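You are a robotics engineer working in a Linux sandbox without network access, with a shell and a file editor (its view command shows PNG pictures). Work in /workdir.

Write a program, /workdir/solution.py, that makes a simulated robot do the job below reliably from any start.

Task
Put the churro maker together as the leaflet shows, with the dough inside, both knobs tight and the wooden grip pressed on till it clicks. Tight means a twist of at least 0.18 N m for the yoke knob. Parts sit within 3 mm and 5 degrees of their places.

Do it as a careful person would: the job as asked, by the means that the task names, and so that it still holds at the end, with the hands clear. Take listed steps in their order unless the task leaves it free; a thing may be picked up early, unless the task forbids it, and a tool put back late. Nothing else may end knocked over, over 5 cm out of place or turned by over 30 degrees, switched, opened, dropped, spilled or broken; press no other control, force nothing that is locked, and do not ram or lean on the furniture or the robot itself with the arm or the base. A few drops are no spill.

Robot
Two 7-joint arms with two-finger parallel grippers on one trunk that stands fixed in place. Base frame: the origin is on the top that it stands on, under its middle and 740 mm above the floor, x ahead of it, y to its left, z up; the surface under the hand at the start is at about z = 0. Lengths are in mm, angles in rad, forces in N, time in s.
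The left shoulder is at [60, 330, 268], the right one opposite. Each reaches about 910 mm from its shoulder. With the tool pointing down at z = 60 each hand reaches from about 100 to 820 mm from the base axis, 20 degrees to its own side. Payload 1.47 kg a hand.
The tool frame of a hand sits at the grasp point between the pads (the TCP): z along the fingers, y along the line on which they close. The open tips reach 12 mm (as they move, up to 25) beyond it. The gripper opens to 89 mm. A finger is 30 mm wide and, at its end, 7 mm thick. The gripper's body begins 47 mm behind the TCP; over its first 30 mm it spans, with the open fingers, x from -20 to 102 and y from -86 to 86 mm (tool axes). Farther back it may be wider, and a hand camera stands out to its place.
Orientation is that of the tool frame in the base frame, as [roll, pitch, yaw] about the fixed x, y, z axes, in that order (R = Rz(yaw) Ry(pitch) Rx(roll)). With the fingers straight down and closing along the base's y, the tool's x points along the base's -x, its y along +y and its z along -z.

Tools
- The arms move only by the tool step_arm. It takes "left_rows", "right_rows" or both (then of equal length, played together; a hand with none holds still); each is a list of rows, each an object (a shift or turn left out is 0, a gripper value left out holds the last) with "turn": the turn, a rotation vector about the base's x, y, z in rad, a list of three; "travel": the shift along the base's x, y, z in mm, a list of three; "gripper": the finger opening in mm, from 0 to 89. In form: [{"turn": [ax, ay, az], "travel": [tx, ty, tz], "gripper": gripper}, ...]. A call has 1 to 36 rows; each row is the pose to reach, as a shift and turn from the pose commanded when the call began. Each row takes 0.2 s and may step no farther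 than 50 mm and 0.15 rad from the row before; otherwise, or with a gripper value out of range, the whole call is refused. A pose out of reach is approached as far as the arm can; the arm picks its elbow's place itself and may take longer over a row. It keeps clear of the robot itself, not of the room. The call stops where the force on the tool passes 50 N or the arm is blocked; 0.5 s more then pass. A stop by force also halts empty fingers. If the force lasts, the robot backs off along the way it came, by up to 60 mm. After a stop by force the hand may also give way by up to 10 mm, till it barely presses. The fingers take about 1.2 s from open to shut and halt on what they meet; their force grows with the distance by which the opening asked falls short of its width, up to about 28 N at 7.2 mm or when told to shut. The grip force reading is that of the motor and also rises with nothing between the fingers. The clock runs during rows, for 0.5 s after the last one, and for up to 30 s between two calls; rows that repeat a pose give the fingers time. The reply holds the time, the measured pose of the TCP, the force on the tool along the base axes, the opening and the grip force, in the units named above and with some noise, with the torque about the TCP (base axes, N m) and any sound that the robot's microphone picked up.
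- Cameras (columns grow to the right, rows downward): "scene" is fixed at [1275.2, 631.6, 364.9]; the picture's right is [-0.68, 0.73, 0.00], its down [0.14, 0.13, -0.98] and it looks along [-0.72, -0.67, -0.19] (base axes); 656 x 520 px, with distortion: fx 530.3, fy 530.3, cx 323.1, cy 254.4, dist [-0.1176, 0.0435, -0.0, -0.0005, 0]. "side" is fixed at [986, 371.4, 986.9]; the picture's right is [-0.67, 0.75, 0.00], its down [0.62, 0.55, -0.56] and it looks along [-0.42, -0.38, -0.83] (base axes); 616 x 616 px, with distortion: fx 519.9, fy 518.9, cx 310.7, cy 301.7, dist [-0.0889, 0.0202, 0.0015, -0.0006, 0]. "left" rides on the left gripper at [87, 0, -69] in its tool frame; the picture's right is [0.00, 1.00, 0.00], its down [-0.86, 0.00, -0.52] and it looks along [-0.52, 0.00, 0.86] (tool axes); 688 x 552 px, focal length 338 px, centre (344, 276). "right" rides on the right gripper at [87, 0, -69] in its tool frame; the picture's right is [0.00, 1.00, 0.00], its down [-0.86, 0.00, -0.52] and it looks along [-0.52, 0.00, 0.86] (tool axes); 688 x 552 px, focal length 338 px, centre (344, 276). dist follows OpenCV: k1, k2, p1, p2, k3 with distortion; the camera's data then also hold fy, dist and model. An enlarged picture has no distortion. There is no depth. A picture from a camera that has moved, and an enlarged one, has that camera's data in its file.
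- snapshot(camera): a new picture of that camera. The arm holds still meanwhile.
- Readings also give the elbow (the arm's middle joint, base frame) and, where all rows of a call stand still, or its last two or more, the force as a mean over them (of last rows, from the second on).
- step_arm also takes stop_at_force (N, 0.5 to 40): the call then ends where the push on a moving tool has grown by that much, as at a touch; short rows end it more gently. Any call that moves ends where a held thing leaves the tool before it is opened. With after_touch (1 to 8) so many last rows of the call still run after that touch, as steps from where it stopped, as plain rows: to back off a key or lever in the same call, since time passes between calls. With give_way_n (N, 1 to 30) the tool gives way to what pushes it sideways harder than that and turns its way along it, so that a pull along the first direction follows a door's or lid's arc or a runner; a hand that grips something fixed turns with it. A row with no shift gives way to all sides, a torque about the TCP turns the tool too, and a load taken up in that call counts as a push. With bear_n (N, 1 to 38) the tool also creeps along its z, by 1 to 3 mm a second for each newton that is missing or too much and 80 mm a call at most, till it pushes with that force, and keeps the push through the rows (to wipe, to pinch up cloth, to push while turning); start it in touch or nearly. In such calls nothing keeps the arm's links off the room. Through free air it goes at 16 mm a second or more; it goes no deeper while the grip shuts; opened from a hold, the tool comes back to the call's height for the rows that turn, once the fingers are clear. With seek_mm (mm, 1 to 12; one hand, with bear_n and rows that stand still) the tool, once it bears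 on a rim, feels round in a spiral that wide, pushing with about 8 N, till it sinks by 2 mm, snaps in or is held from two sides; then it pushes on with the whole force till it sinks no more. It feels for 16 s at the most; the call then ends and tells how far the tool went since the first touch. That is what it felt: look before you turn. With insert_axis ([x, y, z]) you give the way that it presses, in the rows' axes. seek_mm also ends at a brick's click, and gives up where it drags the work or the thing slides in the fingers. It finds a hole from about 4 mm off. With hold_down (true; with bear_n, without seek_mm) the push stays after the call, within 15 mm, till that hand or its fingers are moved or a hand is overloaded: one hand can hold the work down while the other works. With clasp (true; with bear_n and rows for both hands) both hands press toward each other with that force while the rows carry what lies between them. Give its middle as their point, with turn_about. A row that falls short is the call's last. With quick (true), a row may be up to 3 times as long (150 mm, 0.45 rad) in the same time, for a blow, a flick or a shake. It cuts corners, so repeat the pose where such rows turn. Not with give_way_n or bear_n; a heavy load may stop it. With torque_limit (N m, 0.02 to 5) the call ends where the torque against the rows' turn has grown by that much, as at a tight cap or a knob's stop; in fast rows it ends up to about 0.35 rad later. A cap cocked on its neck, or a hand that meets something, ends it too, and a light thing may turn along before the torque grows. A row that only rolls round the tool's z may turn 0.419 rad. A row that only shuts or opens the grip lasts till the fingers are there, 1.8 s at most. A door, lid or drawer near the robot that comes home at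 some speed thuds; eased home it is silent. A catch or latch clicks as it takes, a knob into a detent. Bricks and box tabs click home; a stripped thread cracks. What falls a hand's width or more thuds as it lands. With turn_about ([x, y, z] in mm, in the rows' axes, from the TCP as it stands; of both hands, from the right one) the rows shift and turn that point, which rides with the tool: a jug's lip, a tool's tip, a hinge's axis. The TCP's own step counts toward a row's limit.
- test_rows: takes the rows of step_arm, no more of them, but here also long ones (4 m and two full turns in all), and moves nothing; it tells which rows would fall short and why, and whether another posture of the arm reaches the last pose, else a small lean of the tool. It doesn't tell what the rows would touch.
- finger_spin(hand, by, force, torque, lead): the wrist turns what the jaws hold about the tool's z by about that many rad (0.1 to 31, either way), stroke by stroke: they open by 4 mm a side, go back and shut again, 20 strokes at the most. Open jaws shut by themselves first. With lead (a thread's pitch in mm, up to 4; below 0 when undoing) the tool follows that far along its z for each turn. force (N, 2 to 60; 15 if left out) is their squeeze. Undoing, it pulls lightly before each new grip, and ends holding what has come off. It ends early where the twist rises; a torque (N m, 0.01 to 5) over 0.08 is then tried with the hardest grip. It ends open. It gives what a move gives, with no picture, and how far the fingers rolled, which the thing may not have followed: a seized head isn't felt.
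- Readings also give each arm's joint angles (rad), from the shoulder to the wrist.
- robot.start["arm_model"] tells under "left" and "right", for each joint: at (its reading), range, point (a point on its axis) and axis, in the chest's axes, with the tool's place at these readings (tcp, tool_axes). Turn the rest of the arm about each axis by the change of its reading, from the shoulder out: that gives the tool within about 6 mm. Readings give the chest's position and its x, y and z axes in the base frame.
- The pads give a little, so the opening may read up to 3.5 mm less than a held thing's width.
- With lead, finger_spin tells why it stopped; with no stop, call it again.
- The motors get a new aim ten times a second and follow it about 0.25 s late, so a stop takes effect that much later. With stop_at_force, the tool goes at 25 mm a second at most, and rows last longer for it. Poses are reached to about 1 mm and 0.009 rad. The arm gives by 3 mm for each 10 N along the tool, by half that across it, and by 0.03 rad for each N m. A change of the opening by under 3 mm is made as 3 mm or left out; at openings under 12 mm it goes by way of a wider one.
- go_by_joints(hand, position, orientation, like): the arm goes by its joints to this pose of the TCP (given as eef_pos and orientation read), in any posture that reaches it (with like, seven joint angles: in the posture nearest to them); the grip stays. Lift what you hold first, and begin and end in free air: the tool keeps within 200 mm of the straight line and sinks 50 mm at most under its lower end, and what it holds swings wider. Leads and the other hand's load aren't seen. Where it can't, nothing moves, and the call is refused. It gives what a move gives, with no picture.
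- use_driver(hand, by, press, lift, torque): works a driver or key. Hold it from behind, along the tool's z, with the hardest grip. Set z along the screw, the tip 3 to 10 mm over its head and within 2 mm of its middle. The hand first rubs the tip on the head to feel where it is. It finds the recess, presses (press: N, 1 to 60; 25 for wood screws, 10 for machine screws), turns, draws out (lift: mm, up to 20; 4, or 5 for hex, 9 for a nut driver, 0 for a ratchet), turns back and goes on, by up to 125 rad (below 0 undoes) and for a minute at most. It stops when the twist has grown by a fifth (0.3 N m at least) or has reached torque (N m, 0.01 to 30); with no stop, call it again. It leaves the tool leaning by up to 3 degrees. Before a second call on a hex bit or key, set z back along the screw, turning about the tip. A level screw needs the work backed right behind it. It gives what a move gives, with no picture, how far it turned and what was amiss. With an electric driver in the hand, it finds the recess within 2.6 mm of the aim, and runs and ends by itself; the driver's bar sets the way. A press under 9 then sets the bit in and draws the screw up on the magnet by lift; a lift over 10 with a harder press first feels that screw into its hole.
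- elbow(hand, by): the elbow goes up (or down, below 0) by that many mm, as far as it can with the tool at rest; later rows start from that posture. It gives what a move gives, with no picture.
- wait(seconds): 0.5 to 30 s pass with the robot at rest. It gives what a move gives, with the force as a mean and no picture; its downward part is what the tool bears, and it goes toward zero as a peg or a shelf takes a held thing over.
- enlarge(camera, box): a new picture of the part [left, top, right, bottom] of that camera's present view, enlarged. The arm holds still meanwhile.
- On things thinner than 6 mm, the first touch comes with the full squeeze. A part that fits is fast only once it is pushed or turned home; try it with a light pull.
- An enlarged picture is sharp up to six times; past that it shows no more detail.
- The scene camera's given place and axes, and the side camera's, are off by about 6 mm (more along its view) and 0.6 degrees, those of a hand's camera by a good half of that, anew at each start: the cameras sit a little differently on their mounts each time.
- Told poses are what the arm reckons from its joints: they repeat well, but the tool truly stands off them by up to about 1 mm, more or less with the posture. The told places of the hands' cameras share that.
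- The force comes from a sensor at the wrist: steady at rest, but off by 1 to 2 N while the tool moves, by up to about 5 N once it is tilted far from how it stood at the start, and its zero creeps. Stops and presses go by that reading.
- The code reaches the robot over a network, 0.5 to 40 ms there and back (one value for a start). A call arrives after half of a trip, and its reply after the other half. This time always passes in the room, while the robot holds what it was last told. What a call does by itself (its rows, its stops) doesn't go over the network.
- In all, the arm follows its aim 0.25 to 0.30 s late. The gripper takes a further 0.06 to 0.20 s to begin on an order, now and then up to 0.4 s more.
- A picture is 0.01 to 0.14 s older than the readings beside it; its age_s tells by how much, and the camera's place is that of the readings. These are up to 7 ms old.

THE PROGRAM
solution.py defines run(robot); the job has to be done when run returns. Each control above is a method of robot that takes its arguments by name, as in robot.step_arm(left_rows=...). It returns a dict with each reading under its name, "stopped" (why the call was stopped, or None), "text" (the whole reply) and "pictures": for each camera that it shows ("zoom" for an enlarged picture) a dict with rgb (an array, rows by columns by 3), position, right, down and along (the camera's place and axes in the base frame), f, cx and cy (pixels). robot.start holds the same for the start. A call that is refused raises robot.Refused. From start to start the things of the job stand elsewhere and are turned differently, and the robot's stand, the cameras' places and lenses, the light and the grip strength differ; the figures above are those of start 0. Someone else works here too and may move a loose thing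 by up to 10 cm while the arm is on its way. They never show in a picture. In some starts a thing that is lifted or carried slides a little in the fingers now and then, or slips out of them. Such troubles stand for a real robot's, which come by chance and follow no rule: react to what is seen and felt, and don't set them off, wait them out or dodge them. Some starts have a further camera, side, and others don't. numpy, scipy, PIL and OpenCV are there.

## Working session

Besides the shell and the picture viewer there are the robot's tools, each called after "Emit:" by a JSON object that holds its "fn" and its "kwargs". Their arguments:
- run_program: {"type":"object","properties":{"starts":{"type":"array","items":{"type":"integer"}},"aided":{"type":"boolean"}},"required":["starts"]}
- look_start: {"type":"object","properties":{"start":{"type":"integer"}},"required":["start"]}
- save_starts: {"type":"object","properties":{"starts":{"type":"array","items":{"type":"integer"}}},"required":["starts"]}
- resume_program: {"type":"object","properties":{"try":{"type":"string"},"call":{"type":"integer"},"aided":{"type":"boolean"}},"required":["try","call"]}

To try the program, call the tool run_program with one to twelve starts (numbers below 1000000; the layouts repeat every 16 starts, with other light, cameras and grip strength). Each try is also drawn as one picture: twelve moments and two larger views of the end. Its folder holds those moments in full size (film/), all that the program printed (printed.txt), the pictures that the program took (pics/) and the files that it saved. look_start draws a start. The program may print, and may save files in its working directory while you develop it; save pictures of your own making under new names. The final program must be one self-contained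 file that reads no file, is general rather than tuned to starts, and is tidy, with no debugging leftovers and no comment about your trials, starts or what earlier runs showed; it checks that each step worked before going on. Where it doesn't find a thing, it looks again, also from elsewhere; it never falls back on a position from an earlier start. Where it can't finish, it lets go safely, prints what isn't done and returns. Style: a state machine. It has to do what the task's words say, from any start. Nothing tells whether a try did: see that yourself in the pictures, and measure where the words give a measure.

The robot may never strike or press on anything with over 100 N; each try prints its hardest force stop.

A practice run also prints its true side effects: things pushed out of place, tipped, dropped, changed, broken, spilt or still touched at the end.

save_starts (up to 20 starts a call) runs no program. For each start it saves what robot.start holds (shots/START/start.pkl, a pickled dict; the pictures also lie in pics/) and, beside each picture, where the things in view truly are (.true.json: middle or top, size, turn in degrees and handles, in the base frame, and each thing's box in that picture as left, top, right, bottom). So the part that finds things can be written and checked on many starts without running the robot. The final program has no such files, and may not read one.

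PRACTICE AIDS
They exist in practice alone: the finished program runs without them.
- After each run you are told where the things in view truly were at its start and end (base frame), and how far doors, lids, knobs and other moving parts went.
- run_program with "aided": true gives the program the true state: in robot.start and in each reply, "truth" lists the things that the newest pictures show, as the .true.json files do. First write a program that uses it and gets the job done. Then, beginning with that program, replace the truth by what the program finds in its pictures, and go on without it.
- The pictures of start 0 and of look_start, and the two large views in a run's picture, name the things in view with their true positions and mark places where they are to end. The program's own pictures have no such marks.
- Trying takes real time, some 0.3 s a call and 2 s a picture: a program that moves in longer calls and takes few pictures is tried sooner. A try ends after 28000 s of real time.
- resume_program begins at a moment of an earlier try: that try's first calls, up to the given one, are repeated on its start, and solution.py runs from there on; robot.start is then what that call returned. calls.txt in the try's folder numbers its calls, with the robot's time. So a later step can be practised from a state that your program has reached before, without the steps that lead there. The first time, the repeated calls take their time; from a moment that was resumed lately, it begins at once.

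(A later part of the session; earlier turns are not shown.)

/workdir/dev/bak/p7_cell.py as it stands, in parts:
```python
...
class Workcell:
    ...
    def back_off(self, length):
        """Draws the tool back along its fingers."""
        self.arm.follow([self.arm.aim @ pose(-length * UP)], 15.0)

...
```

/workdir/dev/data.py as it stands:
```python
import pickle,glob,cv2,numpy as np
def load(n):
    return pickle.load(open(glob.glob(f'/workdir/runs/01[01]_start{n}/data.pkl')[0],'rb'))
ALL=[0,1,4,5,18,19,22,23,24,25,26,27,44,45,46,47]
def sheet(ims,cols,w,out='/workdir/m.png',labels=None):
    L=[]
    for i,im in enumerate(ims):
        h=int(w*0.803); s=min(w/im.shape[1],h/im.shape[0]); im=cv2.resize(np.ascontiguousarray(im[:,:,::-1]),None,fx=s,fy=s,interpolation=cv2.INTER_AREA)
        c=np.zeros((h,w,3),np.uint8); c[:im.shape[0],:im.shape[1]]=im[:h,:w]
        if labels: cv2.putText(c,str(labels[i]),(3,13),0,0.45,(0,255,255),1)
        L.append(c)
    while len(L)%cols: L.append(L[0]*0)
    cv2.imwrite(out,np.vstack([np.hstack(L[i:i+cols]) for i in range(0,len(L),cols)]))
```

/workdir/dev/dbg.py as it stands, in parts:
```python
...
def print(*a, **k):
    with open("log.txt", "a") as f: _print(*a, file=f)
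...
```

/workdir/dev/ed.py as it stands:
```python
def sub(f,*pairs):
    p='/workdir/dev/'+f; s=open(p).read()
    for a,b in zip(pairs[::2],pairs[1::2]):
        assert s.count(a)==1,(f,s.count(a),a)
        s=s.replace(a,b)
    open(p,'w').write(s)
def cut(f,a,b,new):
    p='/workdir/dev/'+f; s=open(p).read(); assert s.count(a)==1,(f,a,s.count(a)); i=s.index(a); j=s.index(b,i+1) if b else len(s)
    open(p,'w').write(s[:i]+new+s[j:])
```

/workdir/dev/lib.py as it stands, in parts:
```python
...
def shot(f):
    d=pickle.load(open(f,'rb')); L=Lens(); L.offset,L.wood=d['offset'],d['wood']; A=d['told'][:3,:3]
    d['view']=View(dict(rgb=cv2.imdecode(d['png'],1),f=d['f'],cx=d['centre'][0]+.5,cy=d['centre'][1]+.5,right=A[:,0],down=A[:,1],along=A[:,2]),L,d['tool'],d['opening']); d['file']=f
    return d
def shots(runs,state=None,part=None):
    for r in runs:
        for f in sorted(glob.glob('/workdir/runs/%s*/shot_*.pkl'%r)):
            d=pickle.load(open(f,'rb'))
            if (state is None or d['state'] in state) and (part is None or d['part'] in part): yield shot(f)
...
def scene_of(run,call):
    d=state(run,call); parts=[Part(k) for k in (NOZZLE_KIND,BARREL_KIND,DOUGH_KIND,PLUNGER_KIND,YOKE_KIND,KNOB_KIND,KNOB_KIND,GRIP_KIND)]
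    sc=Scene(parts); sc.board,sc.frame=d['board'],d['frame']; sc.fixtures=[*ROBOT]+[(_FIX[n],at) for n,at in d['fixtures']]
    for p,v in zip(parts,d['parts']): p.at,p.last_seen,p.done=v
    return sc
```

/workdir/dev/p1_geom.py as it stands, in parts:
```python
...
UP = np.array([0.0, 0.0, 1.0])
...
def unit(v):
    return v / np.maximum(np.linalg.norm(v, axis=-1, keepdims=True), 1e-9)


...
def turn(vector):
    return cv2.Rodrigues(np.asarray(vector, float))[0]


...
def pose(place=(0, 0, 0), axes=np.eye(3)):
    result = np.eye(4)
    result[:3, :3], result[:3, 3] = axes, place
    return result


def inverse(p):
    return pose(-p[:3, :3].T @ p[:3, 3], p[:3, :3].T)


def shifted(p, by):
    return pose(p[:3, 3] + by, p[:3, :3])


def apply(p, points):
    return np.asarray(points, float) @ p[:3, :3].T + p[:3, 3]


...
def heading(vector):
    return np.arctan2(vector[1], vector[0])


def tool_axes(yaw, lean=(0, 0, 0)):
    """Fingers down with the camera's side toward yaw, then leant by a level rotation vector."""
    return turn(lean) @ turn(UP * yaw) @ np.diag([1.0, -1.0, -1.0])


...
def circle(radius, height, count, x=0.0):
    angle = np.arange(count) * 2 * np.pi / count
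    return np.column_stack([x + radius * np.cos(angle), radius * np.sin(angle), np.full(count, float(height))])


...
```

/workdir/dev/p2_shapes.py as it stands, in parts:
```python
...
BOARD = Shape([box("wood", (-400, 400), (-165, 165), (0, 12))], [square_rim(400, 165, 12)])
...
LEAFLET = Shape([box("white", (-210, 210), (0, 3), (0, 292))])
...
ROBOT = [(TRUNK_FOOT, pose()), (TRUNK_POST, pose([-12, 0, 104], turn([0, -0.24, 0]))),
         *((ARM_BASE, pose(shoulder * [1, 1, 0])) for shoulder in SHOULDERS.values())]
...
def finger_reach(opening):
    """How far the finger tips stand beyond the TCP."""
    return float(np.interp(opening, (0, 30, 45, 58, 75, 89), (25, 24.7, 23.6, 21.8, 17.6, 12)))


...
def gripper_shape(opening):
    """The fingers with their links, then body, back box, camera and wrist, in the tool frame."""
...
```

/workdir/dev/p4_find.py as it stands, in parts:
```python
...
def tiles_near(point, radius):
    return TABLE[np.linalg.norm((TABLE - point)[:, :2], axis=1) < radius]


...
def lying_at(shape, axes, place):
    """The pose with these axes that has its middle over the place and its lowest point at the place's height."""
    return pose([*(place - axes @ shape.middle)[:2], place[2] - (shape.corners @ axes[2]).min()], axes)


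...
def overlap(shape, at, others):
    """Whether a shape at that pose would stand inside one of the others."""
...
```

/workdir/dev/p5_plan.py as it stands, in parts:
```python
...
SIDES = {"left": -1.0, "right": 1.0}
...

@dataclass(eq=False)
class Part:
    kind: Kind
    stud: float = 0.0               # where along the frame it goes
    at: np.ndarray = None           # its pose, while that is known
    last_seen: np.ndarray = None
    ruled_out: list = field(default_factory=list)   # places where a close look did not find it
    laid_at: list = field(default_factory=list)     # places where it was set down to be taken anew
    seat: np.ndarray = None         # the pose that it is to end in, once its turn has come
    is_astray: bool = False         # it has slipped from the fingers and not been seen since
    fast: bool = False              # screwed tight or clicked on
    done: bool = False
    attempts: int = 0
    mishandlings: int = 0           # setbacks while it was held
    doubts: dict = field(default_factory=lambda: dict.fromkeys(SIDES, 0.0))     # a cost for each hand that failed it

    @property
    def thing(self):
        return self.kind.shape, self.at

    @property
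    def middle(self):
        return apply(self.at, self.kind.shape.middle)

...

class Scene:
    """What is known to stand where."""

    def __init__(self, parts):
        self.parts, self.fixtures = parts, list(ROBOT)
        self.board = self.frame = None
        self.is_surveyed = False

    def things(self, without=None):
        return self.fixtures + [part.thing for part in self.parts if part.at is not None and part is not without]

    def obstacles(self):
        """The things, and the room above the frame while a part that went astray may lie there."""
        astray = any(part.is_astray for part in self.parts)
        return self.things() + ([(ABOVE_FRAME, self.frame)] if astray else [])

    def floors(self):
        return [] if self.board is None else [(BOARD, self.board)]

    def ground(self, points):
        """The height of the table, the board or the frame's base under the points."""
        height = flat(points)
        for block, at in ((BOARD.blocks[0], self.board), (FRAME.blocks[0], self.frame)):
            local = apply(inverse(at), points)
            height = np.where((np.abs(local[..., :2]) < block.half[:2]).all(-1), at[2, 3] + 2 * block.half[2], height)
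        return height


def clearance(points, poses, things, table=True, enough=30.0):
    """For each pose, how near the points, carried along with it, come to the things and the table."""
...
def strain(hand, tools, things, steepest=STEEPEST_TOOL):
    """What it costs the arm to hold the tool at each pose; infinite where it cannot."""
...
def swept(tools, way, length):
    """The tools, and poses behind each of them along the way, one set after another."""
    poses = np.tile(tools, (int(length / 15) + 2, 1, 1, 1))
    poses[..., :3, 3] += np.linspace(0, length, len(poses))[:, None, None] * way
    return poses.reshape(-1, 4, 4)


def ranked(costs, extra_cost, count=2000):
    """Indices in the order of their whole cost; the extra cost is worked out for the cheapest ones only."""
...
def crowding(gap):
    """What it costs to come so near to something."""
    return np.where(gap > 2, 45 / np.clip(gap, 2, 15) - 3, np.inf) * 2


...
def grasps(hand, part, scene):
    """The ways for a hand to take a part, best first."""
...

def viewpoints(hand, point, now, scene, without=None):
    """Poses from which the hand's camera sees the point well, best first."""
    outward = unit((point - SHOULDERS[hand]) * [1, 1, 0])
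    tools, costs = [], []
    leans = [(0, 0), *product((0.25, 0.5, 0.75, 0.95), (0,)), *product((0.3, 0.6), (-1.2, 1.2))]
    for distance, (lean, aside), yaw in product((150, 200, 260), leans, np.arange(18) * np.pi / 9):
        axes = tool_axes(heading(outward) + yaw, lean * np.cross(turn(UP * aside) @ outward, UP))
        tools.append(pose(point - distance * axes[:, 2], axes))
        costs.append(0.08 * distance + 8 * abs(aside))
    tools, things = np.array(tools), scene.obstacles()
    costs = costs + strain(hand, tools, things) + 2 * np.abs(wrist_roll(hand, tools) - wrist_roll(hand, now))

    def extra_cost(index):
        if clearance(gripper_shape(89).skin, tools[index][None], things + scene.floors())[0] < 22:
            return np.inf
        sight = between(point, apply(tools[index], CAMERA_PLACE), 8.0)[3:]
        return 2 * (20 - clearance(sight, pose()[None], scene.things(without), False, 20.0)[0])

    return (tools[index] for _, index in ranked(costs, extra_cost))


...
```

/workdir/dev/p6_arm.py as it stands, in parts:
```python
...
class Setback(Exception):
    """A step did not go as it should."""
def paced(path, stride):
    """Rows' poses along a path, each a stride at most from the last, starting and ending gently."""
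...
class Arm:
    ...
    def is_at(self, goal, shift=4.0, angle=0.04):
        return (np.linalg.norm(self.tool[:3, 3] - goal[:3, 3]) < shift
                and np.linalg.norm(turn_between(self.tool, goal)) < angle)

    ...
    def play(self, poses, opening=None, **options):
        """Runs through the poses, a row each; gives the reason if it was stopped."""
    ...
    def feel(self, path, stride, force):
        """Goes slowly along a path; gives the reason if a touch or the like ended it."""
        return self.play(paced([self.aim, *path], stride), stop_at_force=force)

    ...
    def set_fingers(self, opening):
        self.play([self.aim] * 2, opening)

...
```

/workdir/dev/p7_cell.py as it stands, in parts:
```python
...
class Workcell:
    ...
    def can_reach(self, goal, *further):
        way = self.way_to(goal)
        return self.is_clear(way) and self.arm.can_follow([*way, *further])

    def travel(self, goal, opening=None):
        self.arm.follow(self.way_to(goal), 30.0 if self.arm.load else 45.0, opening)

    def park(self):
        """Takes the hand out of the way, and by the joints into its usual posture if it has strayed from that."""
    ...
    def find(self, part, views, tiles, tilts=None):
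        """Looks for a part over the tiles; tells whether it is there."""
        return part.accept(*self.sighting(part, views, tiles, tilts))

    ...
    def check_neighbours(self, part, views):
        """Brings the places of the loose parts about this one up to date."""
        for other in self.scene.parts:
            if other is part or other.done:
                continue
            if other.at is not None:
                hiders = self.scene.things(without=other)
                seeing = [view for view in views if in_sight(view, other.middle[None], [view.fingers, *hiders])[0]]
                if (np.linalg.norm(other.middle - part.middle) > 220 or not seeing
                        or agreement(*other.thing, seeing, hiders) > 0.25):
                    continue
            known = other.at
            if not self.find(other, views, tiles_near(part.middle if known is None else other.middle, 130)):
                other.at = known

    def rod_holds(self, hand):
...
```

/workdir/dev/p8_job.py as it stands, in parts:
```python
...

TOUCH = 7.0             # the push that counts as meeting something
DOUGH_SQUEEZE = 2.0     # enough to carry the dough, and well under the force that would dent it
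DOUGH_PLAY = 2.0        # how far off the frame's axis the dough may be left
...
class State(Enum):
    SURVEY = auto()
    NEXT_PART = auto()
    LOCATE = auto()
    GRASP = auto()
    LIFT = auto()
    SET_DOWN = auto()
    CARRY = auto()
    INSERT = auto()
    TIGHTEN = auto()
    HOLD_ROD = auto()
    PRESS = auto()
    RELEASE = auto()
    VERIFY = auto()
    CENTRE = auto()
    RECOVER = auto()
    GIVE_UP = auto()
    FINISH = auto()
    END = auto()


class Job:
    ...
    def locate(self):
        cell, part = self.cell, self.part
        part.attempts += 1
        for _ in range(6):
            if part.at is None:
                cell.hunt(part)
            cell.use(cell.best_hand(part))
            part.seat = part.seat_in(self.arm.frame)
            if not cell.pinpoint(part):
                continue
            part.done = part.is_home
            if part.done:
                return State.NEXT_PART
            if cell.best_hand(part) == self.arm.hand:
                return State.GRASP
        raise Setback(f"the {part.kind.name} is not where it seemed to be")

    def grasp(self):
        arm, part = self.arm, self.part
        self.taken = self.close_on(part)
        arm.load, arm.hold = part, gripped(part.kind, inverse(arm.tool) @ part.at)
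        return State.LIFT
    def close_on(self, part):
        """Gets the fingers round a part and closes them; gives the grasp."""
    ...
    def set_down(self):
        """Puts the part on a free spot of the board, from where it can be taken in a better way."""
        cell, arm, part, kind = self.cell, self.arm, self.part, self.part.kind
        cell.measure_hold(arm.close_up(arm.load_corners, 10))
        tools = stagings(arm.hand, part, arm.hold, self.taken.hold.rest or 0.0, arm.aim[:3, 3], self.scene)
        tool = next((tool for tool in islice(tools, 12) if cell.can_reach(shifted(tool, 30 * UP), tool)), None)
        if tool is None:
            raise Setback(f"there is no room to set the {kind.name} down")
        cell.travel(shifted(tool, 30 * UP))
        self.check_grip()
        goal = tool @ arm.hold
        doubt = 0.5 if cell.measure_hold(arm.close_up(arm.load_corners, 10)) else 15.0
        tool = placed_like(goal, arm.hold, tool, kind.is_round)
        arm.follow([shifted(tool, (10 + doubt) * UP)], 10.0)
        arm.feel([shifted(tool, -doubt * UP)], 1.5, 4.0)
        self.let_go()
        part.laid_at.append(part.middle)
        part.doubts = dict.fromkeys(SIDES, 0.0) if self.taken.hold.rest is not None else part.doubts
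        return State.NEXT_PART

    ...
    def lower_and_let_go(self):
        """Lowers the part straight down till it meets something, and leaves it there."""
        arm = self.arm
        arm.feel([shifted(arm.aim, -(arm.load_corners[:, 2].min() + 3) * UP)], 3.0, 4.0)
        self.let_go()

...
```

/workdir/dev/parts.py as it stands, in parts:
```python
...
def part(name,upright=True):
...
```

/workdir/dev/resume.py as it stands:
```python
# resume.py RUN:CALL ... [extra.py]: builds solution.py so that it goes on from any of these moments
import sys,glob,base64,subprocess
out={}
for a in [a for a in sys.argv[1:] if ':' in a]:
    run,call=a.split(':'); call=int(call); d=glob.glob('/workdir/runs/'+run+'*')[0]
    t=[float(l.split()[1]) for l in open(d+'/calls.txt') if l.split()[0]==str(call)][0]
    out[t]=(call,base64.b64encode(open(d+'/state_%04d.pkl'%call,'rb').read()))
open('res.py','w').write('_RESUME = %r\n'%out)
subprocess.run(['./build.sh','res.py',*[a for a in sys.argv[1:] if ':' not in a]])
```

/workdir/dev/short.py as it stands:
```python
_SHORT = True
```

```bash
cd /workdir/runs; for d in 02[3-9]_* 03[0-9]_*; do f=$d/log.txt; [ -f $f ] || f=$d/printed.txt; n=$(grep -c "^[A-Z_]*: .*\(left the tool\|slipped out\)" $f); [ $n -gt 0 ] && echo "$d $(grep -B60 "^[A-Z_]*: .*\(left the tool\|slipped out\)" $f | grep "RECOVER\|^[A-Z_]*: .*\(left the tool\|slipped out\)\|CARRY \|SET_DOWN \|LIFT " | grep -B1 "^[A-Z_]*: .*\(left the tool\|slipped out\)" | grep "^\[" | sed 's/.*\] //' | tr '\n' ';')"; done; ls -d 02[3-9]_* 03[0-9]_* | wc -l; ls -d 02[3-9]_* 03[0-9]_* | cut -c1-3 | uniq -c | tr '\n' ' '
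```

```text
029_start81 SET_DOWN nozzle right;
029_start83 CARRY nozzle right;CARRY nozzle right;LIFT dough left;
029_start95 SET_DOWN barrel right;CARRY barrel right;
032_start109 CARRY barrel right ;
038_start109 SET_DOWN knob right ;SET_DOWN knob left ;LIFT knob left ;
039_start112 SET_DOWN nozzle right ;
039_start113 CARRY plunger right ;SET_DOWN plunger right ;
039_start114 LIFT dough right ;
039_start120 SET_DOWN barrel left ;
51
      1 023       1 024       1 025       1 026       1 027       6 028      10 029       4 030       4 031       8 032       1 033       1 034       1 035       1 036       1 037       1 038       8 039 # notes (dev only)
```

```bash
cd /workdir/dev; cat > x.py <<'E'
from lib import *
np.set_printoptions(precision=2,suppress=True,linewidth=200)
sc=scene_of('039_start112',104)
for s,at in sc.fixtures[4:]: print(apply(at,s.corners).min(0),apply(at,s.corners).max(0))
print(apply(sc.board,BOARD.corners).min(0),apply(sc.board,BOARD.corners).max(0))
for s,at in sc.fixtures:
    if s is LEAFLET: print(apply(at,s.corners))
ims=[]
for r,lo,hi in (('039_start112',96,104),('039_start120',410,417),('039_start114',394,401),('039_start114',346,356)):
    S=[d for d in shots([r]) if lo<=d['call']<=hi and d['view'].is_wide] if 0 else [shot(f) for f in sorted(glob.glob('/workdir/runs/%s/shot_*.pkl'%r)) if lo<=int(f[-8:-4])<=hi]
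    S=[d for d in S if d['view'].is_wide]
    ims+=[S[-1]['view'].rgb]
sheet(ims,2)
E
python x.py; grep -n "def sheet" -A8 data.py
```

```text
[ 425.03 -114.36   12.  ] [595.04   5.65 183.  ]
[ 560.39 -362.79   -1.28] [ 985.23 -218.66  264.19]
[ 656.65 -106.62   12.  ] [702.62 -60.65  38.  ]
[274.77  25.44  12.  ] [344.82  75.51  26.  ]
[ 109.47 -189.68   -0.  ] [909.5  140.41  12.  ]
[[ 980.04 -218.66    0.  ]
 [ 985.12 -342.93  264.19]
 [ 980.15 -221.37   -1.28]
 [ 985.23 -345.64  262.91]
 [ 560.39 -235.81    0.  ]
 [ 565.47 -360.08  264.19]
 [ 560.5  -238.52   -1.28]
 [ 565.58 -362.79  262.91]]
5:def sheet(ims,cols,w,out='/workdir/m.png',labels=None):
6-    L=[]
7-    for i,im in enumerate(ims):
8-        h=int(w*0.803); s=min(w/im.shape[1],h/im.shape[0]); im=cv2.resize(np.ascontiguousarray(im[:,:,::-1]),None,fx=s,fy=s,interpolation=cv2.INTER_AREA)
9-        c=np.zeros((h,w,3),np.uint8); c[:im.shape[0],:im.shape[1]]=im[:h,:w]
10-        if labels: cv2.putText(c,str(labels[i]),(3,13),0,0.45,(0,255,255),1)
11-        L.append(c)
12-    while len(L)%cols: L.append(L[0]*0)
13-    cv2.imwrite(out,np.vstack([np.hstack(L[i:i+cols]) for i in range(0,len(L),cols)]))Traceback (most recent call last):
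  File "/workdir/dev/x.py", line 13, in <module>
    sheet(ims,2)
    ~~~~~^^^^^^^
TypeError: sheet() missing 1 required positional argument: 'w'
```

View /workdir/m.png

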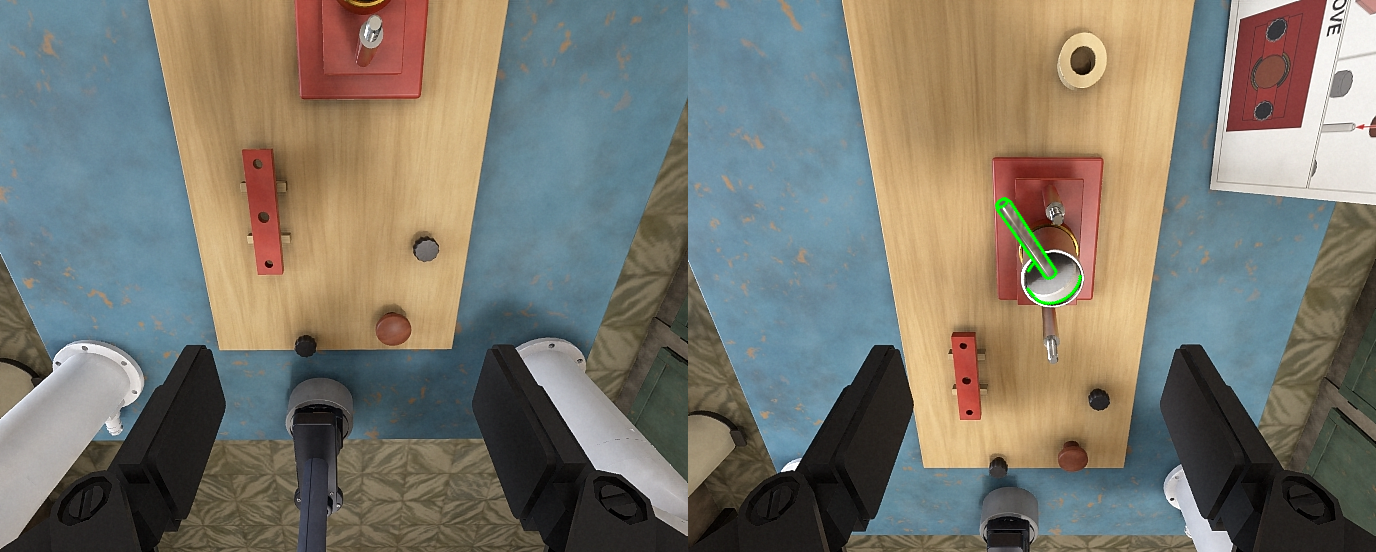

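```bash
cd /workdir/dev; sed -i 's/sheet(ims,2)/sheet(ims,2,560)/' x.py; python x.py >/dev/null
```

```text
(no output)
```

View /workdir/m.png

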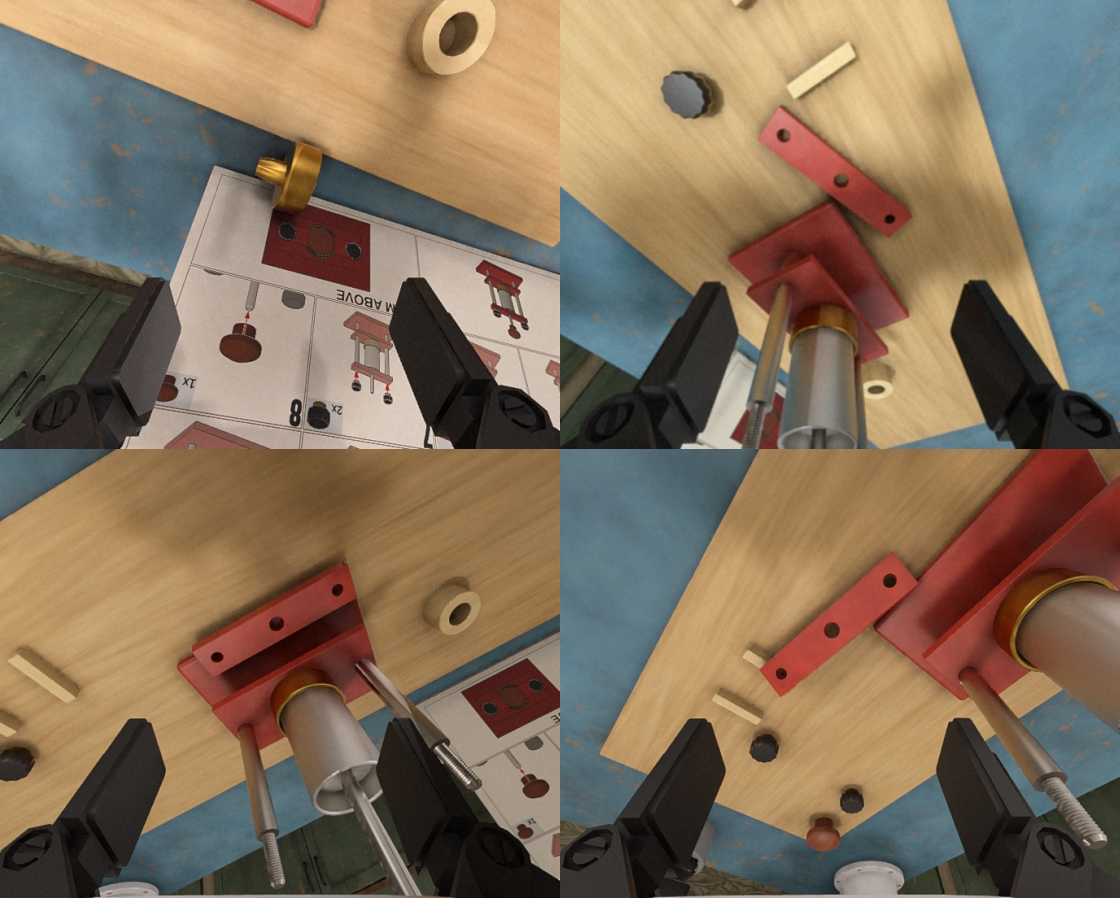

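```bash
cd /workdir/dev; mkdir -p bak/c6; cp p*.py dbg.py bak/c6/; cat ed.py; cat > x.py <<'E'
from ed import *
sub('p5_plan.py','''def viewpoints(hand, point''','''def pushes(hand, part, way, scene):
    """Tool paths on which the shut fingers come down behind a part and push it this way; best first."""
    things, fingers = scene.things(without=part), gripper_shape(0)
    leans = [np.zeros(3), *circle(0.3, 0, 8), *circle(0.6, 0, 8), *circle(0.9, 0, 8)]
    tools = np.array([pose(axes=tool_axes(heading(way) + yaw, lean))
                      for lean, yaw in product(leans, np.arange(4) * np.pi / 2)])
    tools[:, :3, 3] = part.middle - finger_reach(0) * tools[:, :3, 2]
    tools[:, 2, 3] = part.middle[2] - 2 - (tools[:, 2, :3] @ fingers.corners.T).min(1)

    def path(index):
        backs = (shifted(tools[index], -back * unit(way)) for back in np.arange(10, 200, 3))
        for tool in backs:
            if clearance(fingers.skin, swept(tool[None], -tool[:3, 2], 60), [part.thing], False, 5.0).min() > 3:
                return [tool @ pose(-60 * UP), tool, shifted(tool, way + 3 * unit(way))]

    def extra_cost(index):
        poses = np.array(paced(path(index), 10.0))
        if clearance(fingers.skin, poses, scene.floors(), enough=3.0).min() < 1.2:
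            return np.inf
        return strain(hand, poses, things).max() + crowding(clearance(fingers.skin, poses, things, False, 15.0).min())

    return (path(index) for _, index in ranked(strain(hand, tools, things) / 100, extra_cost))


def ways_out(part, scene):
    """Level shifts that bring a part to where it can be taken, short ones onto the board's middle first."""
    shape, things = part.kind.shape, scene.things(without=part) + scene.floors()
    along = heading(part.at[:3, 2 if shape.is_round else 0])
    ways = np.vstack([circle(length, 0, 16) for length in (40, 80, 120)]) @ turn(UP * along).T
    astray = np.maximum(np.abs(apply(inverse(scene.board), part.middle + ways)[:, :2]) - (330, 100), 0).sum(1)
    for way in ways[np.argsort(np.linalg.norm(ways, axis=1) + 2 * astray)]:
        gaps = clearance(shape.skin, swept(shifted(part.at, 3 * UP)[None], unit(way), np.linalg.norm(way)), things)
        if gaps.min() > min(gaps[0], 1.0) - 1:
            spot = (part.middle + way) * [1, 1, 0]
            moved = Part(part.kind, at=lying_at(shape, part.at[:3, :3], spot + scene.ground(spot) * UP))
            others = Scene([other for other in scene.parts if other is not part])
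            if any(next(grasps(hand, moved, scene), None) for hand in SIDES):
                yield way


def viewpoints(hand, point''')
E
python x.py; cat > x2.py <<'E'
from lib import *
import time
np.set_printoptions(precision=2,suppress=True,linewidth=200)
for run,call,i in (('039_start120',417,4),('039_start124',207,4),('039_start114',401,4),('039_start112',104,0)):
    sc=scene_of(run,call); p=sc.parts[i]; t=time.time(); q=Part(p.kind,at=p.at); p.at=None
    print(run,q.middle)
    for way in islice(ways_out(q,sc),5):
        out=[]
        for h in SIDES:
            P=next(pushes(h,q,way,sc),None); out.append(None if P is None else (P[1][:3,3].round().tolist(),P[1][:3,2].round(1).tolist()))
        print('  ',way.round(),out,round(time.time()-t,1))
E
python x2.py
```

```text
def sub(f,*pairs):
    p='/workdir/dev/'+f; s=open(p).read()
    for a,b in zip(pairs[::2],pairs[1::2]):
        assert s.count(a)==1,(f,s.count(a),a)
        s=s.replace(a,b)
    open(p,'w').write(s)
def cut(f,a,b,new):
    p='/workdir/dev/'+f; s=open(p).read(); assert s.count(a)==1,(f,a,s.count(a)); i=s.index(a); j=s.index(b,i+1) if b else len(s)
    open(p,'w').write(s[:i]+new+s[j:])
039_start120 [364.64  22.4   18.  ]
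   [18. 36.  0.] [([336.0, -22.0, 44.0], [0.3, -0.0, -1.0]), ([336.0, -22.0, 44.0], [0.3, -0.0, -1.0])] 2.1
   [30. 26.  0.] [([305.0, -30.0, 41.0], [0.0, 0.0, -1.0]), ([305.0, -30.0, 41.0], [0.0, 0.0, -1.0])] 4.6Traceback (most recent call last):
  File "/workdir/dev/x2.py", line 10, in <module>
    P=next(pushes(h,q,way,sc),None); out.append(None if P is None else (P[1][:3,3].round().tolist(),P[1][:3,2].round(1).tolist()))
  File "/workdir/dev/p5_plan.py", line 362, in <genexpr>
    return (path(index) for _, index in ranked(strain(hand, tools, things) / 100, extra_cost))
                                        ~~~~~~^^^^^^^^^^^^^^^^^^^^^^^^^^^^^^^^^^^^^^^^^^^^^^^
  File "/workdir/dev/p5_plan.py", line 163, in ranked
    total = costs[index] + extra_cost(index)
                           ~~~~~~~~~~^^^^^^^
  File "/workdir/dev/p5_plan.py", line 357, in extra_cost
    poses = np.array(paced(path(index), 10.0))
                     ~~~~~^^^^^^^^^^^^^^^^^^^
  File "/workdir/dev/p6_arm.py", line 12, in paced
    for a, b in zip(path, path[1:])]
                          ~~~~^^^^
TypeError: 'NoneType' object is not subscriptable
```

```bash
cd /workdir/dev; cat > x.py <<'E'
from ed import *
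cut('p5_plan.py','def pushes(hand','def viewpoints(','''def ways_out(part, scene):
    """Level shifts that bring a part to where it can be taken; short ones, square to it and onto the board first."""
    shape, rest = part.kind.shape, replace(scene, parts=[other for other in scene.parts if other is not part])
    ways = np.vstack([circle(length, 0, 16) for length in (40, 80, 120)])
    costs = np.linalg.norm(ways, axis=1) + 60 * np.abs(np.prod(unit(ways)[:, :2], axis=1))
    ways = ways @ turn(UP * heading(part.at[:3, 2 if shape.is_round else 0])).T
    costs += 2 * np.maximum(np.abs(apply(inverse(scene.board), part.middle + ways)[:, :2]) - (330, 100), 0).sum(1)
    for way in ways[np.argsort(costs)]:
        poses = swept(shifted(part.at, 3 * UP)[None], unit(way), np.linalg.norm(way))
        gaps = clearance(shape.skin, poses, rest.things() + rest.floors())
        spot = (part.middle + way) * [1, 1, 0]
        moved = Part(part.kind, at=lying_at(shape, part.at[:3, :3], spot + scene.ground(spot) * UP))
        if gaps.min() > min(gaps[0], 1.0) - 1 and any(next(grasps(hand, moved, rest), None) for hand in SIDES):
            yield way


def pushes(hand, part, way, scene):
    """Tool paths on which the shut fingers come down behind a part and push it that way; best first."""
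    things, fingers = scene.things(without=part), gripper_shape(0)
    leans = [np.zeros(3), *circle(0.3, 0, 8), *circle(0.6, 0, 8), *circle(0.9, 0, 8)]
    tools = np.array([pose(axes=tool_axes(heading(way) + yaw, lean))
                      for lean, yaw in product(leans, np.arange(4) * np.pi / 2)])
    tools[:, :3, 3] = part.middle - finger_reach(0) * tools[:, :3, 2]
    tools[:, 2, 3] = part.middle[2] - 2 - (tools[:, 2, :3] @ fingers.corners.T).min(1)
    touching = np.ones(len(tools), bool)
    while touching.any():
        tools[touching, :3, 3] -= 3 * unit(way)
        touching[touching] = clearance(fingers.skin, tools[touching], [part.thing], False, 5.0) < 3
    paths = [[tool @ pose(-70 * UP), tool, shifted(tool, way + 3 * unit(way))] for tool in tools]

    def extra_cost(index):
        poses = np.array(paced(paths[index], 10.0))
        if min(clearance(fingers.skin, poses, scene.floors(), enough=3.0).min(),
               clearance(fingers.skin, poses[:7], [part.thing], enough=3.0).min()) < 1.2:
            return np.inf
        return strain(hand, poses, things).max() + crowding(clearance(fingers.skin, poses, things, False, 15.0).min())

    return (paths[index] for _, index in ranked(strain(hand, tools, things), extra_cost))


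''')
sub('p5_plan.py','''class Scene:
    """What is known to stand where."""

    def __init__(self, parts):
        self.parts, self.fixtures = parts, list(ROBOT)
        self.board = self.frame = None
        self.is_surveyed = False
''','''@dataclass(eq=False)
class Scene:
    """What is known to stand where."""
    parts: list
    fixtures: list = field(default_factory=ROBOT.copy)
    board: np.ndarray = None
    frame: np.ndarray = None
    is_surveyed: bool = False
''')
E
python x.py; sed -i 's/; q=Part(p.kind,at=p.at); p.at=None/; q=p/' x2.py; python x2.py
```

```text
039_start120 [364.64  22.4   18.  ]
   [30. 26.  0.] [([304.0, -31.0, 41.0], [0.0, 0.0, -1.0]), ([304.0, -31.0, 41.0], [0.0, 0.0, -1.0])] 0.7
   [18. 36.  0.] [([336.0, -21.0, 44.0], [0.3, -0.0, -1.0]), ([344.0, -21.0, 41.0], [0.0, 0.0, -1.0])] 1.7
   [76. 26.  0.] [([280.0, -7.0, 41.0], [0.0, 0.0, -1.0]), ([288.0, -4.0, 41.0], [0.0, 0.0, -1.0])] 3.0
   [60. 53.  0.] [([304.0, -31.0, 41.0], [0.0, 0.0, -1.0]), ([304.0, -31.0, 41.0], [0.0, 0.0, -1.0])] 4.0
   [114.  39.   0.] [([280.0, -7.0, 41.0], [0.0, 0.0, -1.0]), ([288.0, -4.0, 41.0], [0.0, 0.0, -1.0])] 5.3
039_start124 [337.1    0.25  18.  ]
   [21. 34.  0.] [([291.0, -74.0, 41.0], [0.0, 0.0, -1.0]), ([295.0, -71.0, 45.0], [-0.2, -0.2, -1.0])] 1.1
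   [ -7. -39.   0.] [([350.0, 80.0, 41.0], [0.0, 0.0, -1.0]), ([352.0, 82.0, 45.0], [0.0, 0.3, -1.0])] 2.0
   [-33. -23.   0.] [([403.0, 47.0, 41.0], [0.0, 0.0, -1.0]), ([403.0, 47.0, 41.0], [0.0, 0.0, -1.0])] 3.3
   [ 7. 39.  0.] [([322.0, -81.0, 45.0], [-0.0, -0.3, -1.0]), ([323.0, -86.0, 41.0], [0.0, 0.0, -1.0])] 4.1
   [42. 68.  0.] [None, None] 6.0
039_start114 [519.9    0.76  30.  ]
   [16. 37.  0.] [([519.0, 18.0, 68.0], [-0.0, -0.8, -0.6]), ([505.0, 12.0, 69.0], [0.6, -0.6, -0.6])] 2.0
   [ 0. 80.  0.] [([520.0, 17.0, 70.0], [-0.0, -0.8, -0.6]), None] 4.9
   [31. 74.  0.] [([519.0, 18.0, 68.0], [-0.0, -0.8, -0.6]), ([505.0, 12.0, 69.0], [0.6, -0.6, -0.6])] 7.2
   [-30.  74.   0.] [([535.0, 12.0, 68.0], [-0.6, -0.6, -0.6]), ([507.0, 12.0, 68.0], [0.6, -0.6, -0.6])] 9.4
   [-56.  57.   0.] [([536.0, 12.0, 70.0], [-0.6, -0.6, -0.6]), ([508.0, 12.0, 70.0], [0.6, -0.6, -0.6])] 11.7
039_start112 [ 614.22 -213.26   27.32]
   [-40.  -1.   0.] [([652.0, -212.0, 68.0], [0.8, -0.0, -0.6]), ([656.0, -212.0, 50.0], [0.0, 0.0, -1.0])] 0.8
   [-80.  -2.   0.] [([652.0, -212.0, 68.0], [0.8, -0.0, -0.6]), ([656.0, -212.0, 50.0], [0.0, 0.0, -1.0])] 1.7
   [-120.   -4.    0.] [([652.0, -212.0, 68.0], [0.8, -0.0, -0.6]), ([656.0, -212.0, 50.0], [0.0, 0.0, -1.0])] 2.5
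```

```bash
cd /workdir/dev; cat > x.py <<'E'
from ed import *
sub('p5_plan.py','''    tools[:, 2, 3] = part.middle[2] - 2 - (tools[:, 2, :3] @ fingers.corners.T).min(1)
''','''    tools[:, 2, 3] = part.middle[2] - 2 - (tools[:, 2, :3] @ fingers.corners[fingers.corners[:, 2] > 20].T).min(1)
''','+ 60 * np.abs(np.prod','+ 150 * np.abs(np.prod')
E
python x.py; python x2.py
```

```text
039_start120 [364.64  22.4   18.  ]
   [76. 26.  0.] [([280.0, -7.0, 41.0], [0.0, 0.0, -1.0]), ([288.0, -4.0, 41.0], [0.0, 0.0, -1.0])] 1.4
   [30. 26.  0.] [([304.0, -31.0, 41.0], [0.0, 0.0, -1.0]), ([304.0, -31.0, 41.0], [0.0, 0.0, -1.0])] 2.0
   [18. 36.  0.] [([336.0, -21.0, 44.0], [0.3, -0.0, -1.0]), ([344.0, -21.0, 41.0], [0.0, 0.0, -1.0])] 3.2
   [114.  39.   0.] [([280.0, -7.0, 41.0], [0.0, 0.0, -1.0]), ([288.0, -4.0, 41.0], [0.0, 0.0, -1.0])] 4.7
   [60. 53.  0.] [([304.0, -31.0, 41.0], [0.0, 0.0, -1.0]), ([304.0, -31.0, 41.0], [0.0, 0.0, -1.0])] 5.7
039_start124 [337.1    0.25  18.  ]
   [21. 34.  0.] [([291.0, -74.0, 41.0], [0.0, 0.0, -1.0]), ([295.0, -71.0, 45.0], [-0.2, -0.2, -1.0])] 1.2
   [42. 68.  0.] [None, None] 2.9
   [ -7. -39.   0.] [([350.0, 80.0, 41.0], [0.0, 0.0, -1.0]), ([352.0, 82.0, 45.0], [0.0, 0.3, -1.0])] 3.8
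   [-33. -23.   0.] [([403.0, 47.0, 41.0], [0.0, 0.0, -1.0]), ([403.0, 47.0, 41.0], [0.0, 0.0, -1.0])] 5.0
   [ 7. 39.  0.] [([322.0, -81.0, 45.0], [-0.0, -0.3, -1.0]), ([323.0, -86.0, 41.0], [0.0, 0.0, -1.0])] 5.7
039_start114 [519.9    0.76  30.  ]
   [16. 37.  0.] [None, None] 1.8
   [ 0. 80.  0.] [None, None] 4.2
   [120.  -1.   0.] [([439.0, 15.0, 57.0], [-0.0, -0.6, -0.8]), ([439.0, 9.0, 56.0], [-0.0, -0.3, -1.0])] 7.3
   [-120.    1.    0.] [([601.0, 14.0, 57.0], [-0.0, -0.6, -0.8]), ([603.0, 10.0, 57.0], [0.4, -0.4, -0.8])] 9.5
   [31. 74.  0.] [None, None] 11.4
039_start112 [ 614.22 -213.26   27.32]
   [-40.  -1.   0.] [None, ([656.0, -212.0, 50.0], [0.0, 0.0, -1.0])] 0.7
   [-80.  -2.   0.] [None, ([656.0, -212.0, 50.0], [0.0, 0.0, -1.0])] 1.3
   [-120.   -4.    0.] [None, ([656.0, -212.0, 50.0], [0.0, 0.0, -1.0])] 2.0
```

```bash
cd /workdir/dev; cat > x.py <<'E'
from ed import *
sub('p5_plan.py','''    for way in ways[np.argsort(costs)]:
''','''    for old in part.laid_at:
        costs += 3 * np.maximum(60 - np.linalg.norm((part.middle + ways - old)[:, :2], axis=1), 0)
    for way in ways[np.argsort(costs)]:
''','''# places where it was set down to be taken anew''','''# places that it was brought to, to be taken anew''',
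'''    mishandlings: int = 0 ''','''    misses: int = 0                 # grasps in a row that came to nothing
    mishandlings: int = 0 ''')
sub('p8_job.py','''    GRASP = auto()
''','''    DISLODGE = auto()
    GRASP = auto()
''','''                return State.GRASP
        raise Setback(f"the {part.kind.name} is not where it seemed to be")

    def grasp(self):
        arm, part = self.arm, self.part
        self.taken = self.close_on(part)
''','''                is_free = part.misses < 3 and any(grasps(self.arm.hand, part, self.scene))
                return State.GRASP if is_free else State.DISLODGE
        raise Setback(f"the {part.kind.name} is not where it seemed to be")

    def dislodge(self):
        """Pushes a part that the fingers cannot get round to where they can."""
        cell, arm, part = self.cell, self.arm, self.part
        part.misses = 0
        part.doubts[arm.hand] += 150
        arm.set_fingers(0)
        paths = (path for way in islice(ways_out(part, self.scene), 12)
                 for path in islice(pushes(arm.hand, part, way, self.scene), 3))
        above, start, end = next((path for path in paths if cell.can_reach(*path)), [None] * 3)
        if above is None:
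            raise Setback(f"there is no way to take or push the {part.kind.name}")
        part.laid_at.append(part.middle + (end - start)[:3, 3])
        cell.travel(above)
        if not arm.feel([start], 4.0, LIGHT_TOUCH) or arm.is_at(start, 2.0):
            arm.feel([end], 4.0, LIGHT_TOUCH)
            part.at, part.doubts = shifted(part.at, (arm.tool - start)[:3, 3]), dict.fromkeys(SIDES, 0.0)
            arm.play([shifted(arm.aim, 3 * unit((start - end)[:3, 3]))])
        arm.back_off(70)
        cell.park()
        return State.NEXT_PART

    def grasp(self):
        arm, part = self.arm, self.part
        part.misses += 1
        self.taken = self.close_on(part)
        part.misses = 0
''','''TOUCH = 7.0             # the push that counts as meeting something
''','''TOUCH, LIGHT_TOUCH = 7.0, 4.0     # pushes that count as meeting something
''','1.5, 4.0)','1.5, LIGHT_TOUCH)','3.0, 4.0)','3.0, LIGHT_TOUCH)')
sub('p7_cell.py','''            if not self.find(other, views, tiles_near(part.middle if known is None else other.middle, 130)):
                other.at = known
''','''            if not self.find(other, views, tiles_near(part.middle if known is None else other.middle, 130)):
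                other.at = None if known is None or overlap(other.kind.shape, known, [part.thing]) else known
''')
E
python x.py; python resume.py 039_start120:391 039_start124:193 039_start114:387 039_start112:84 short.py
```

```text
2163 ../solution.py
```

Emit:
{"fn": "resume_program", "kwargs": {"try": "039_start120", "call": 391, "aided": true}}

```text
start 120: the program ran to its end; ended at 1098 s after 91 calls; force stops 0; side effects: none; picture: runs/040_start120/film.png
truly, at the start (base frame, mm): star nozzle middle [685.0, -107.0, 32.0], turned 46.0 degrees; dough barrel middle [762.0, -17.0, 55.0], turned -44.0 degrees; roll of dough middle [293.0, 107.0, 41.0], turned 178.0 degrees; plunger middle [447.0, -213.0, 45.0], turned 124.0 degrees; yoke bar middle [260.0, 50.0, 30.0], turned -180.0 degrees; yoke knob middle [137.0, -87.0, 23.0], turned 93.0 degrees; yoke knob middle [255.0, -35.0, 23.0], turned 161.0 degrees; plunger grip middle [102.0, -12.0, 29.0], turned -13.0 degrees; churro maker frame middle [460.0, -55.0, 98.0], turned -180.0 degrees; churro work board middle [460.0, -25.0, 19.0], turned -180.0 degrees; leaflet middle [716.0, -319.0, 133.0], turned -180.0 degrees
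truly, at the end (base frame, mm): star nozzle middle [461.0, -54.0, 68.0], turned 29.0 degrees; dough barrel middle [461.0, -55.0, 115.0], turned -42.0 degrees; roll of dough middle [460.0, -57.0, 101.0], turned 107.0 degrees; plunger middle [461.0, -55.0, 175.0], turned 141.0 degrees; yoke bar middle [459.0, -55.0, 163.0], turned 180.0 degrees; yoke knob middle [137.0, -87.0, 23.0], turned 93.0 degrees; yoke knob middle [255.0, -35.0, 23.0], turned 161.0 degrees; plunger grip middle [102.0, -12.0, 29.0], turned -13.0 degrees; churro maker frame middle [460.0, -55.0, 98.0], turned -180.0 degrees; churro work board middle [460.0, -25.0, 19.0], turned -180.0 degrees; leaflet middle [716.0, -319.0, 133.0], turned -180.0 degrees
done: ['nozzle', 'barrel', 'dough', 'plunger', 'yoke']
```

Emit:
{"fn": "resume_program", "kwargs": {"try": "039_start112", "call": 84, "aided": true}}

```text
start 112: the program ran to its end; ended at 400 s after 77 calls; force stops 0; side effects: none; picture: runs/041_start112/film.png
truly, at the start (base frame, mm): star nozzle middle [643.0, -154.0, 34.0], turned 99.0 degrees; dough barrel middle [864.0, -12.0, 55.0], turned 70.0 degrees; roll of dough middle [634.0, 111.0, 41.0], turned 166.0 degrees; plunger middle [307.0, -160.0, 57.0], turned 77.0 degrees; yoke bar middle [310.0, 50.0, 30.0], turned -180.0 degrees; yoke knob middle [161.0, -135.0, 23.0], turned -35.0 degrees; yoke knob middle [263.0, -11.0, 23.0], turned -102.0 degrees; plunger grip middle [132.0, 9.0, 29.0], turned 175.0 degrees; churro maker frame middle [510.0, -55.0, 98.0], turned -180.0 degrees; churro work board middle [510.0, -25.0, 19.0], turned -180.0 degrees; leaflet middle [771.0, -320.0, 133.0], turned -178.0 degrees
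truly, at the end (base frame, mm): star nozzle middle [511.0, -55.0, 68.0], turned -81.0 degrees; dough barrel middle [864.0, -12.0, 55.0], turned 70.0 degrees; roll of dough middle [634.0, 111.0, 41.0], turned 166.0 degrees; plunger middle [307.0, -160.0, 57.0], turned 77.0 degrees; yoke bar middle [310.0, 50.0, 30.0], turned -180.0 degrees; yoke knob middle [161.0, -135.0, 23.0], turned -35.0 degrees; yoke knob middle [263.0, -11.0, 23.0], turned -102.0 degrees; plunger grip middle [132.0, 9.0, 29.0], turned 175.0 degrees; churro maker frame middle [510.0, -55.0, 98.0], turned -180.0 degrees; churro work board middle [510.0, -25.0, 19.0], turned -180.0 degrees; leaflet middle [771.0, -323.0, 133.0], turned -177.0 degrees
done: ['nozzle']
```

Emit:
{"fn": "resume_program", "kwargs": {"try": "039_start114", "call": 387, "aided": true}}

```text
start 114: the program ran to its end; ended at 892 s after 48 calls; force stops 0; side effects: cm dough was dropped, not set down; cm yoke was dropped, not set down; picture: runs/042_start114/film.png
truly, at the start (base frame, mm): star nozzle middle [734.0, -81.0, 34.0], turned 78.0 degrees; dough barrel middle [868.0, -26.0, 55.0], turned 34.0 degrees; roll of dough middle [614.0, 65.0, 41.0], turned 29.0 degrees; plunger middle [325.0, -177.0, 57.0], turned 58.0 degrees; yoke bar middle [310.0, 50.0, 30.0], turned 180.0 degrees; yoke knob middle [253.0, 2.0, 23.0], turned -24.0 degrees; yoke knob middle [241.0, -132.0, 23.0], turned -141.0 degrees; plunger grip middle [165.0, -146.0, 29.0], turned -169.0 degrees; churro maker frame middle [510.0, -55.0, 98.0], turned -180.0 degrees; churro work board middle [510.0, -25.0, 19.0], turned -180.0 degrees
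truly, at the end (base frame, mm): star nozzle middle [510.0, -54.0, 68.0], turned -1.0 degrees; dough barrel middle [511.0, -55.0, 115.0], turned 28.0 degrees; roll of dough middle [512.0, -55.0, 101.0], turned 10.0 degrees; plunger middle [510.0, -55.0, 175.0], turned 81.0 degrees; yoke bar middle [510.0, -55.0, 163.0], turned -180.0 degrees; yoke knob middle [253.0, 2.0, 23.0], turned -24.0 degrees; yoke knob middle [241.0, -132.0, 23.0], turned -141.0 degrees; plunger grip middle [165.0, -146.0, 29.0], turned -169.0 degrees; churro maker frame middle [510.0, -55.0, 98.0], turned 180.0 degrees; churro work board middle [510.0, -25.0, 19.0], turned 180.0 degrees; leaflet middle [845.0, -327.0, 133.0], turned 179.0 degrees
done: ['nozzle', 'barrel', 'dough', 'plunger', 'yoke']
```

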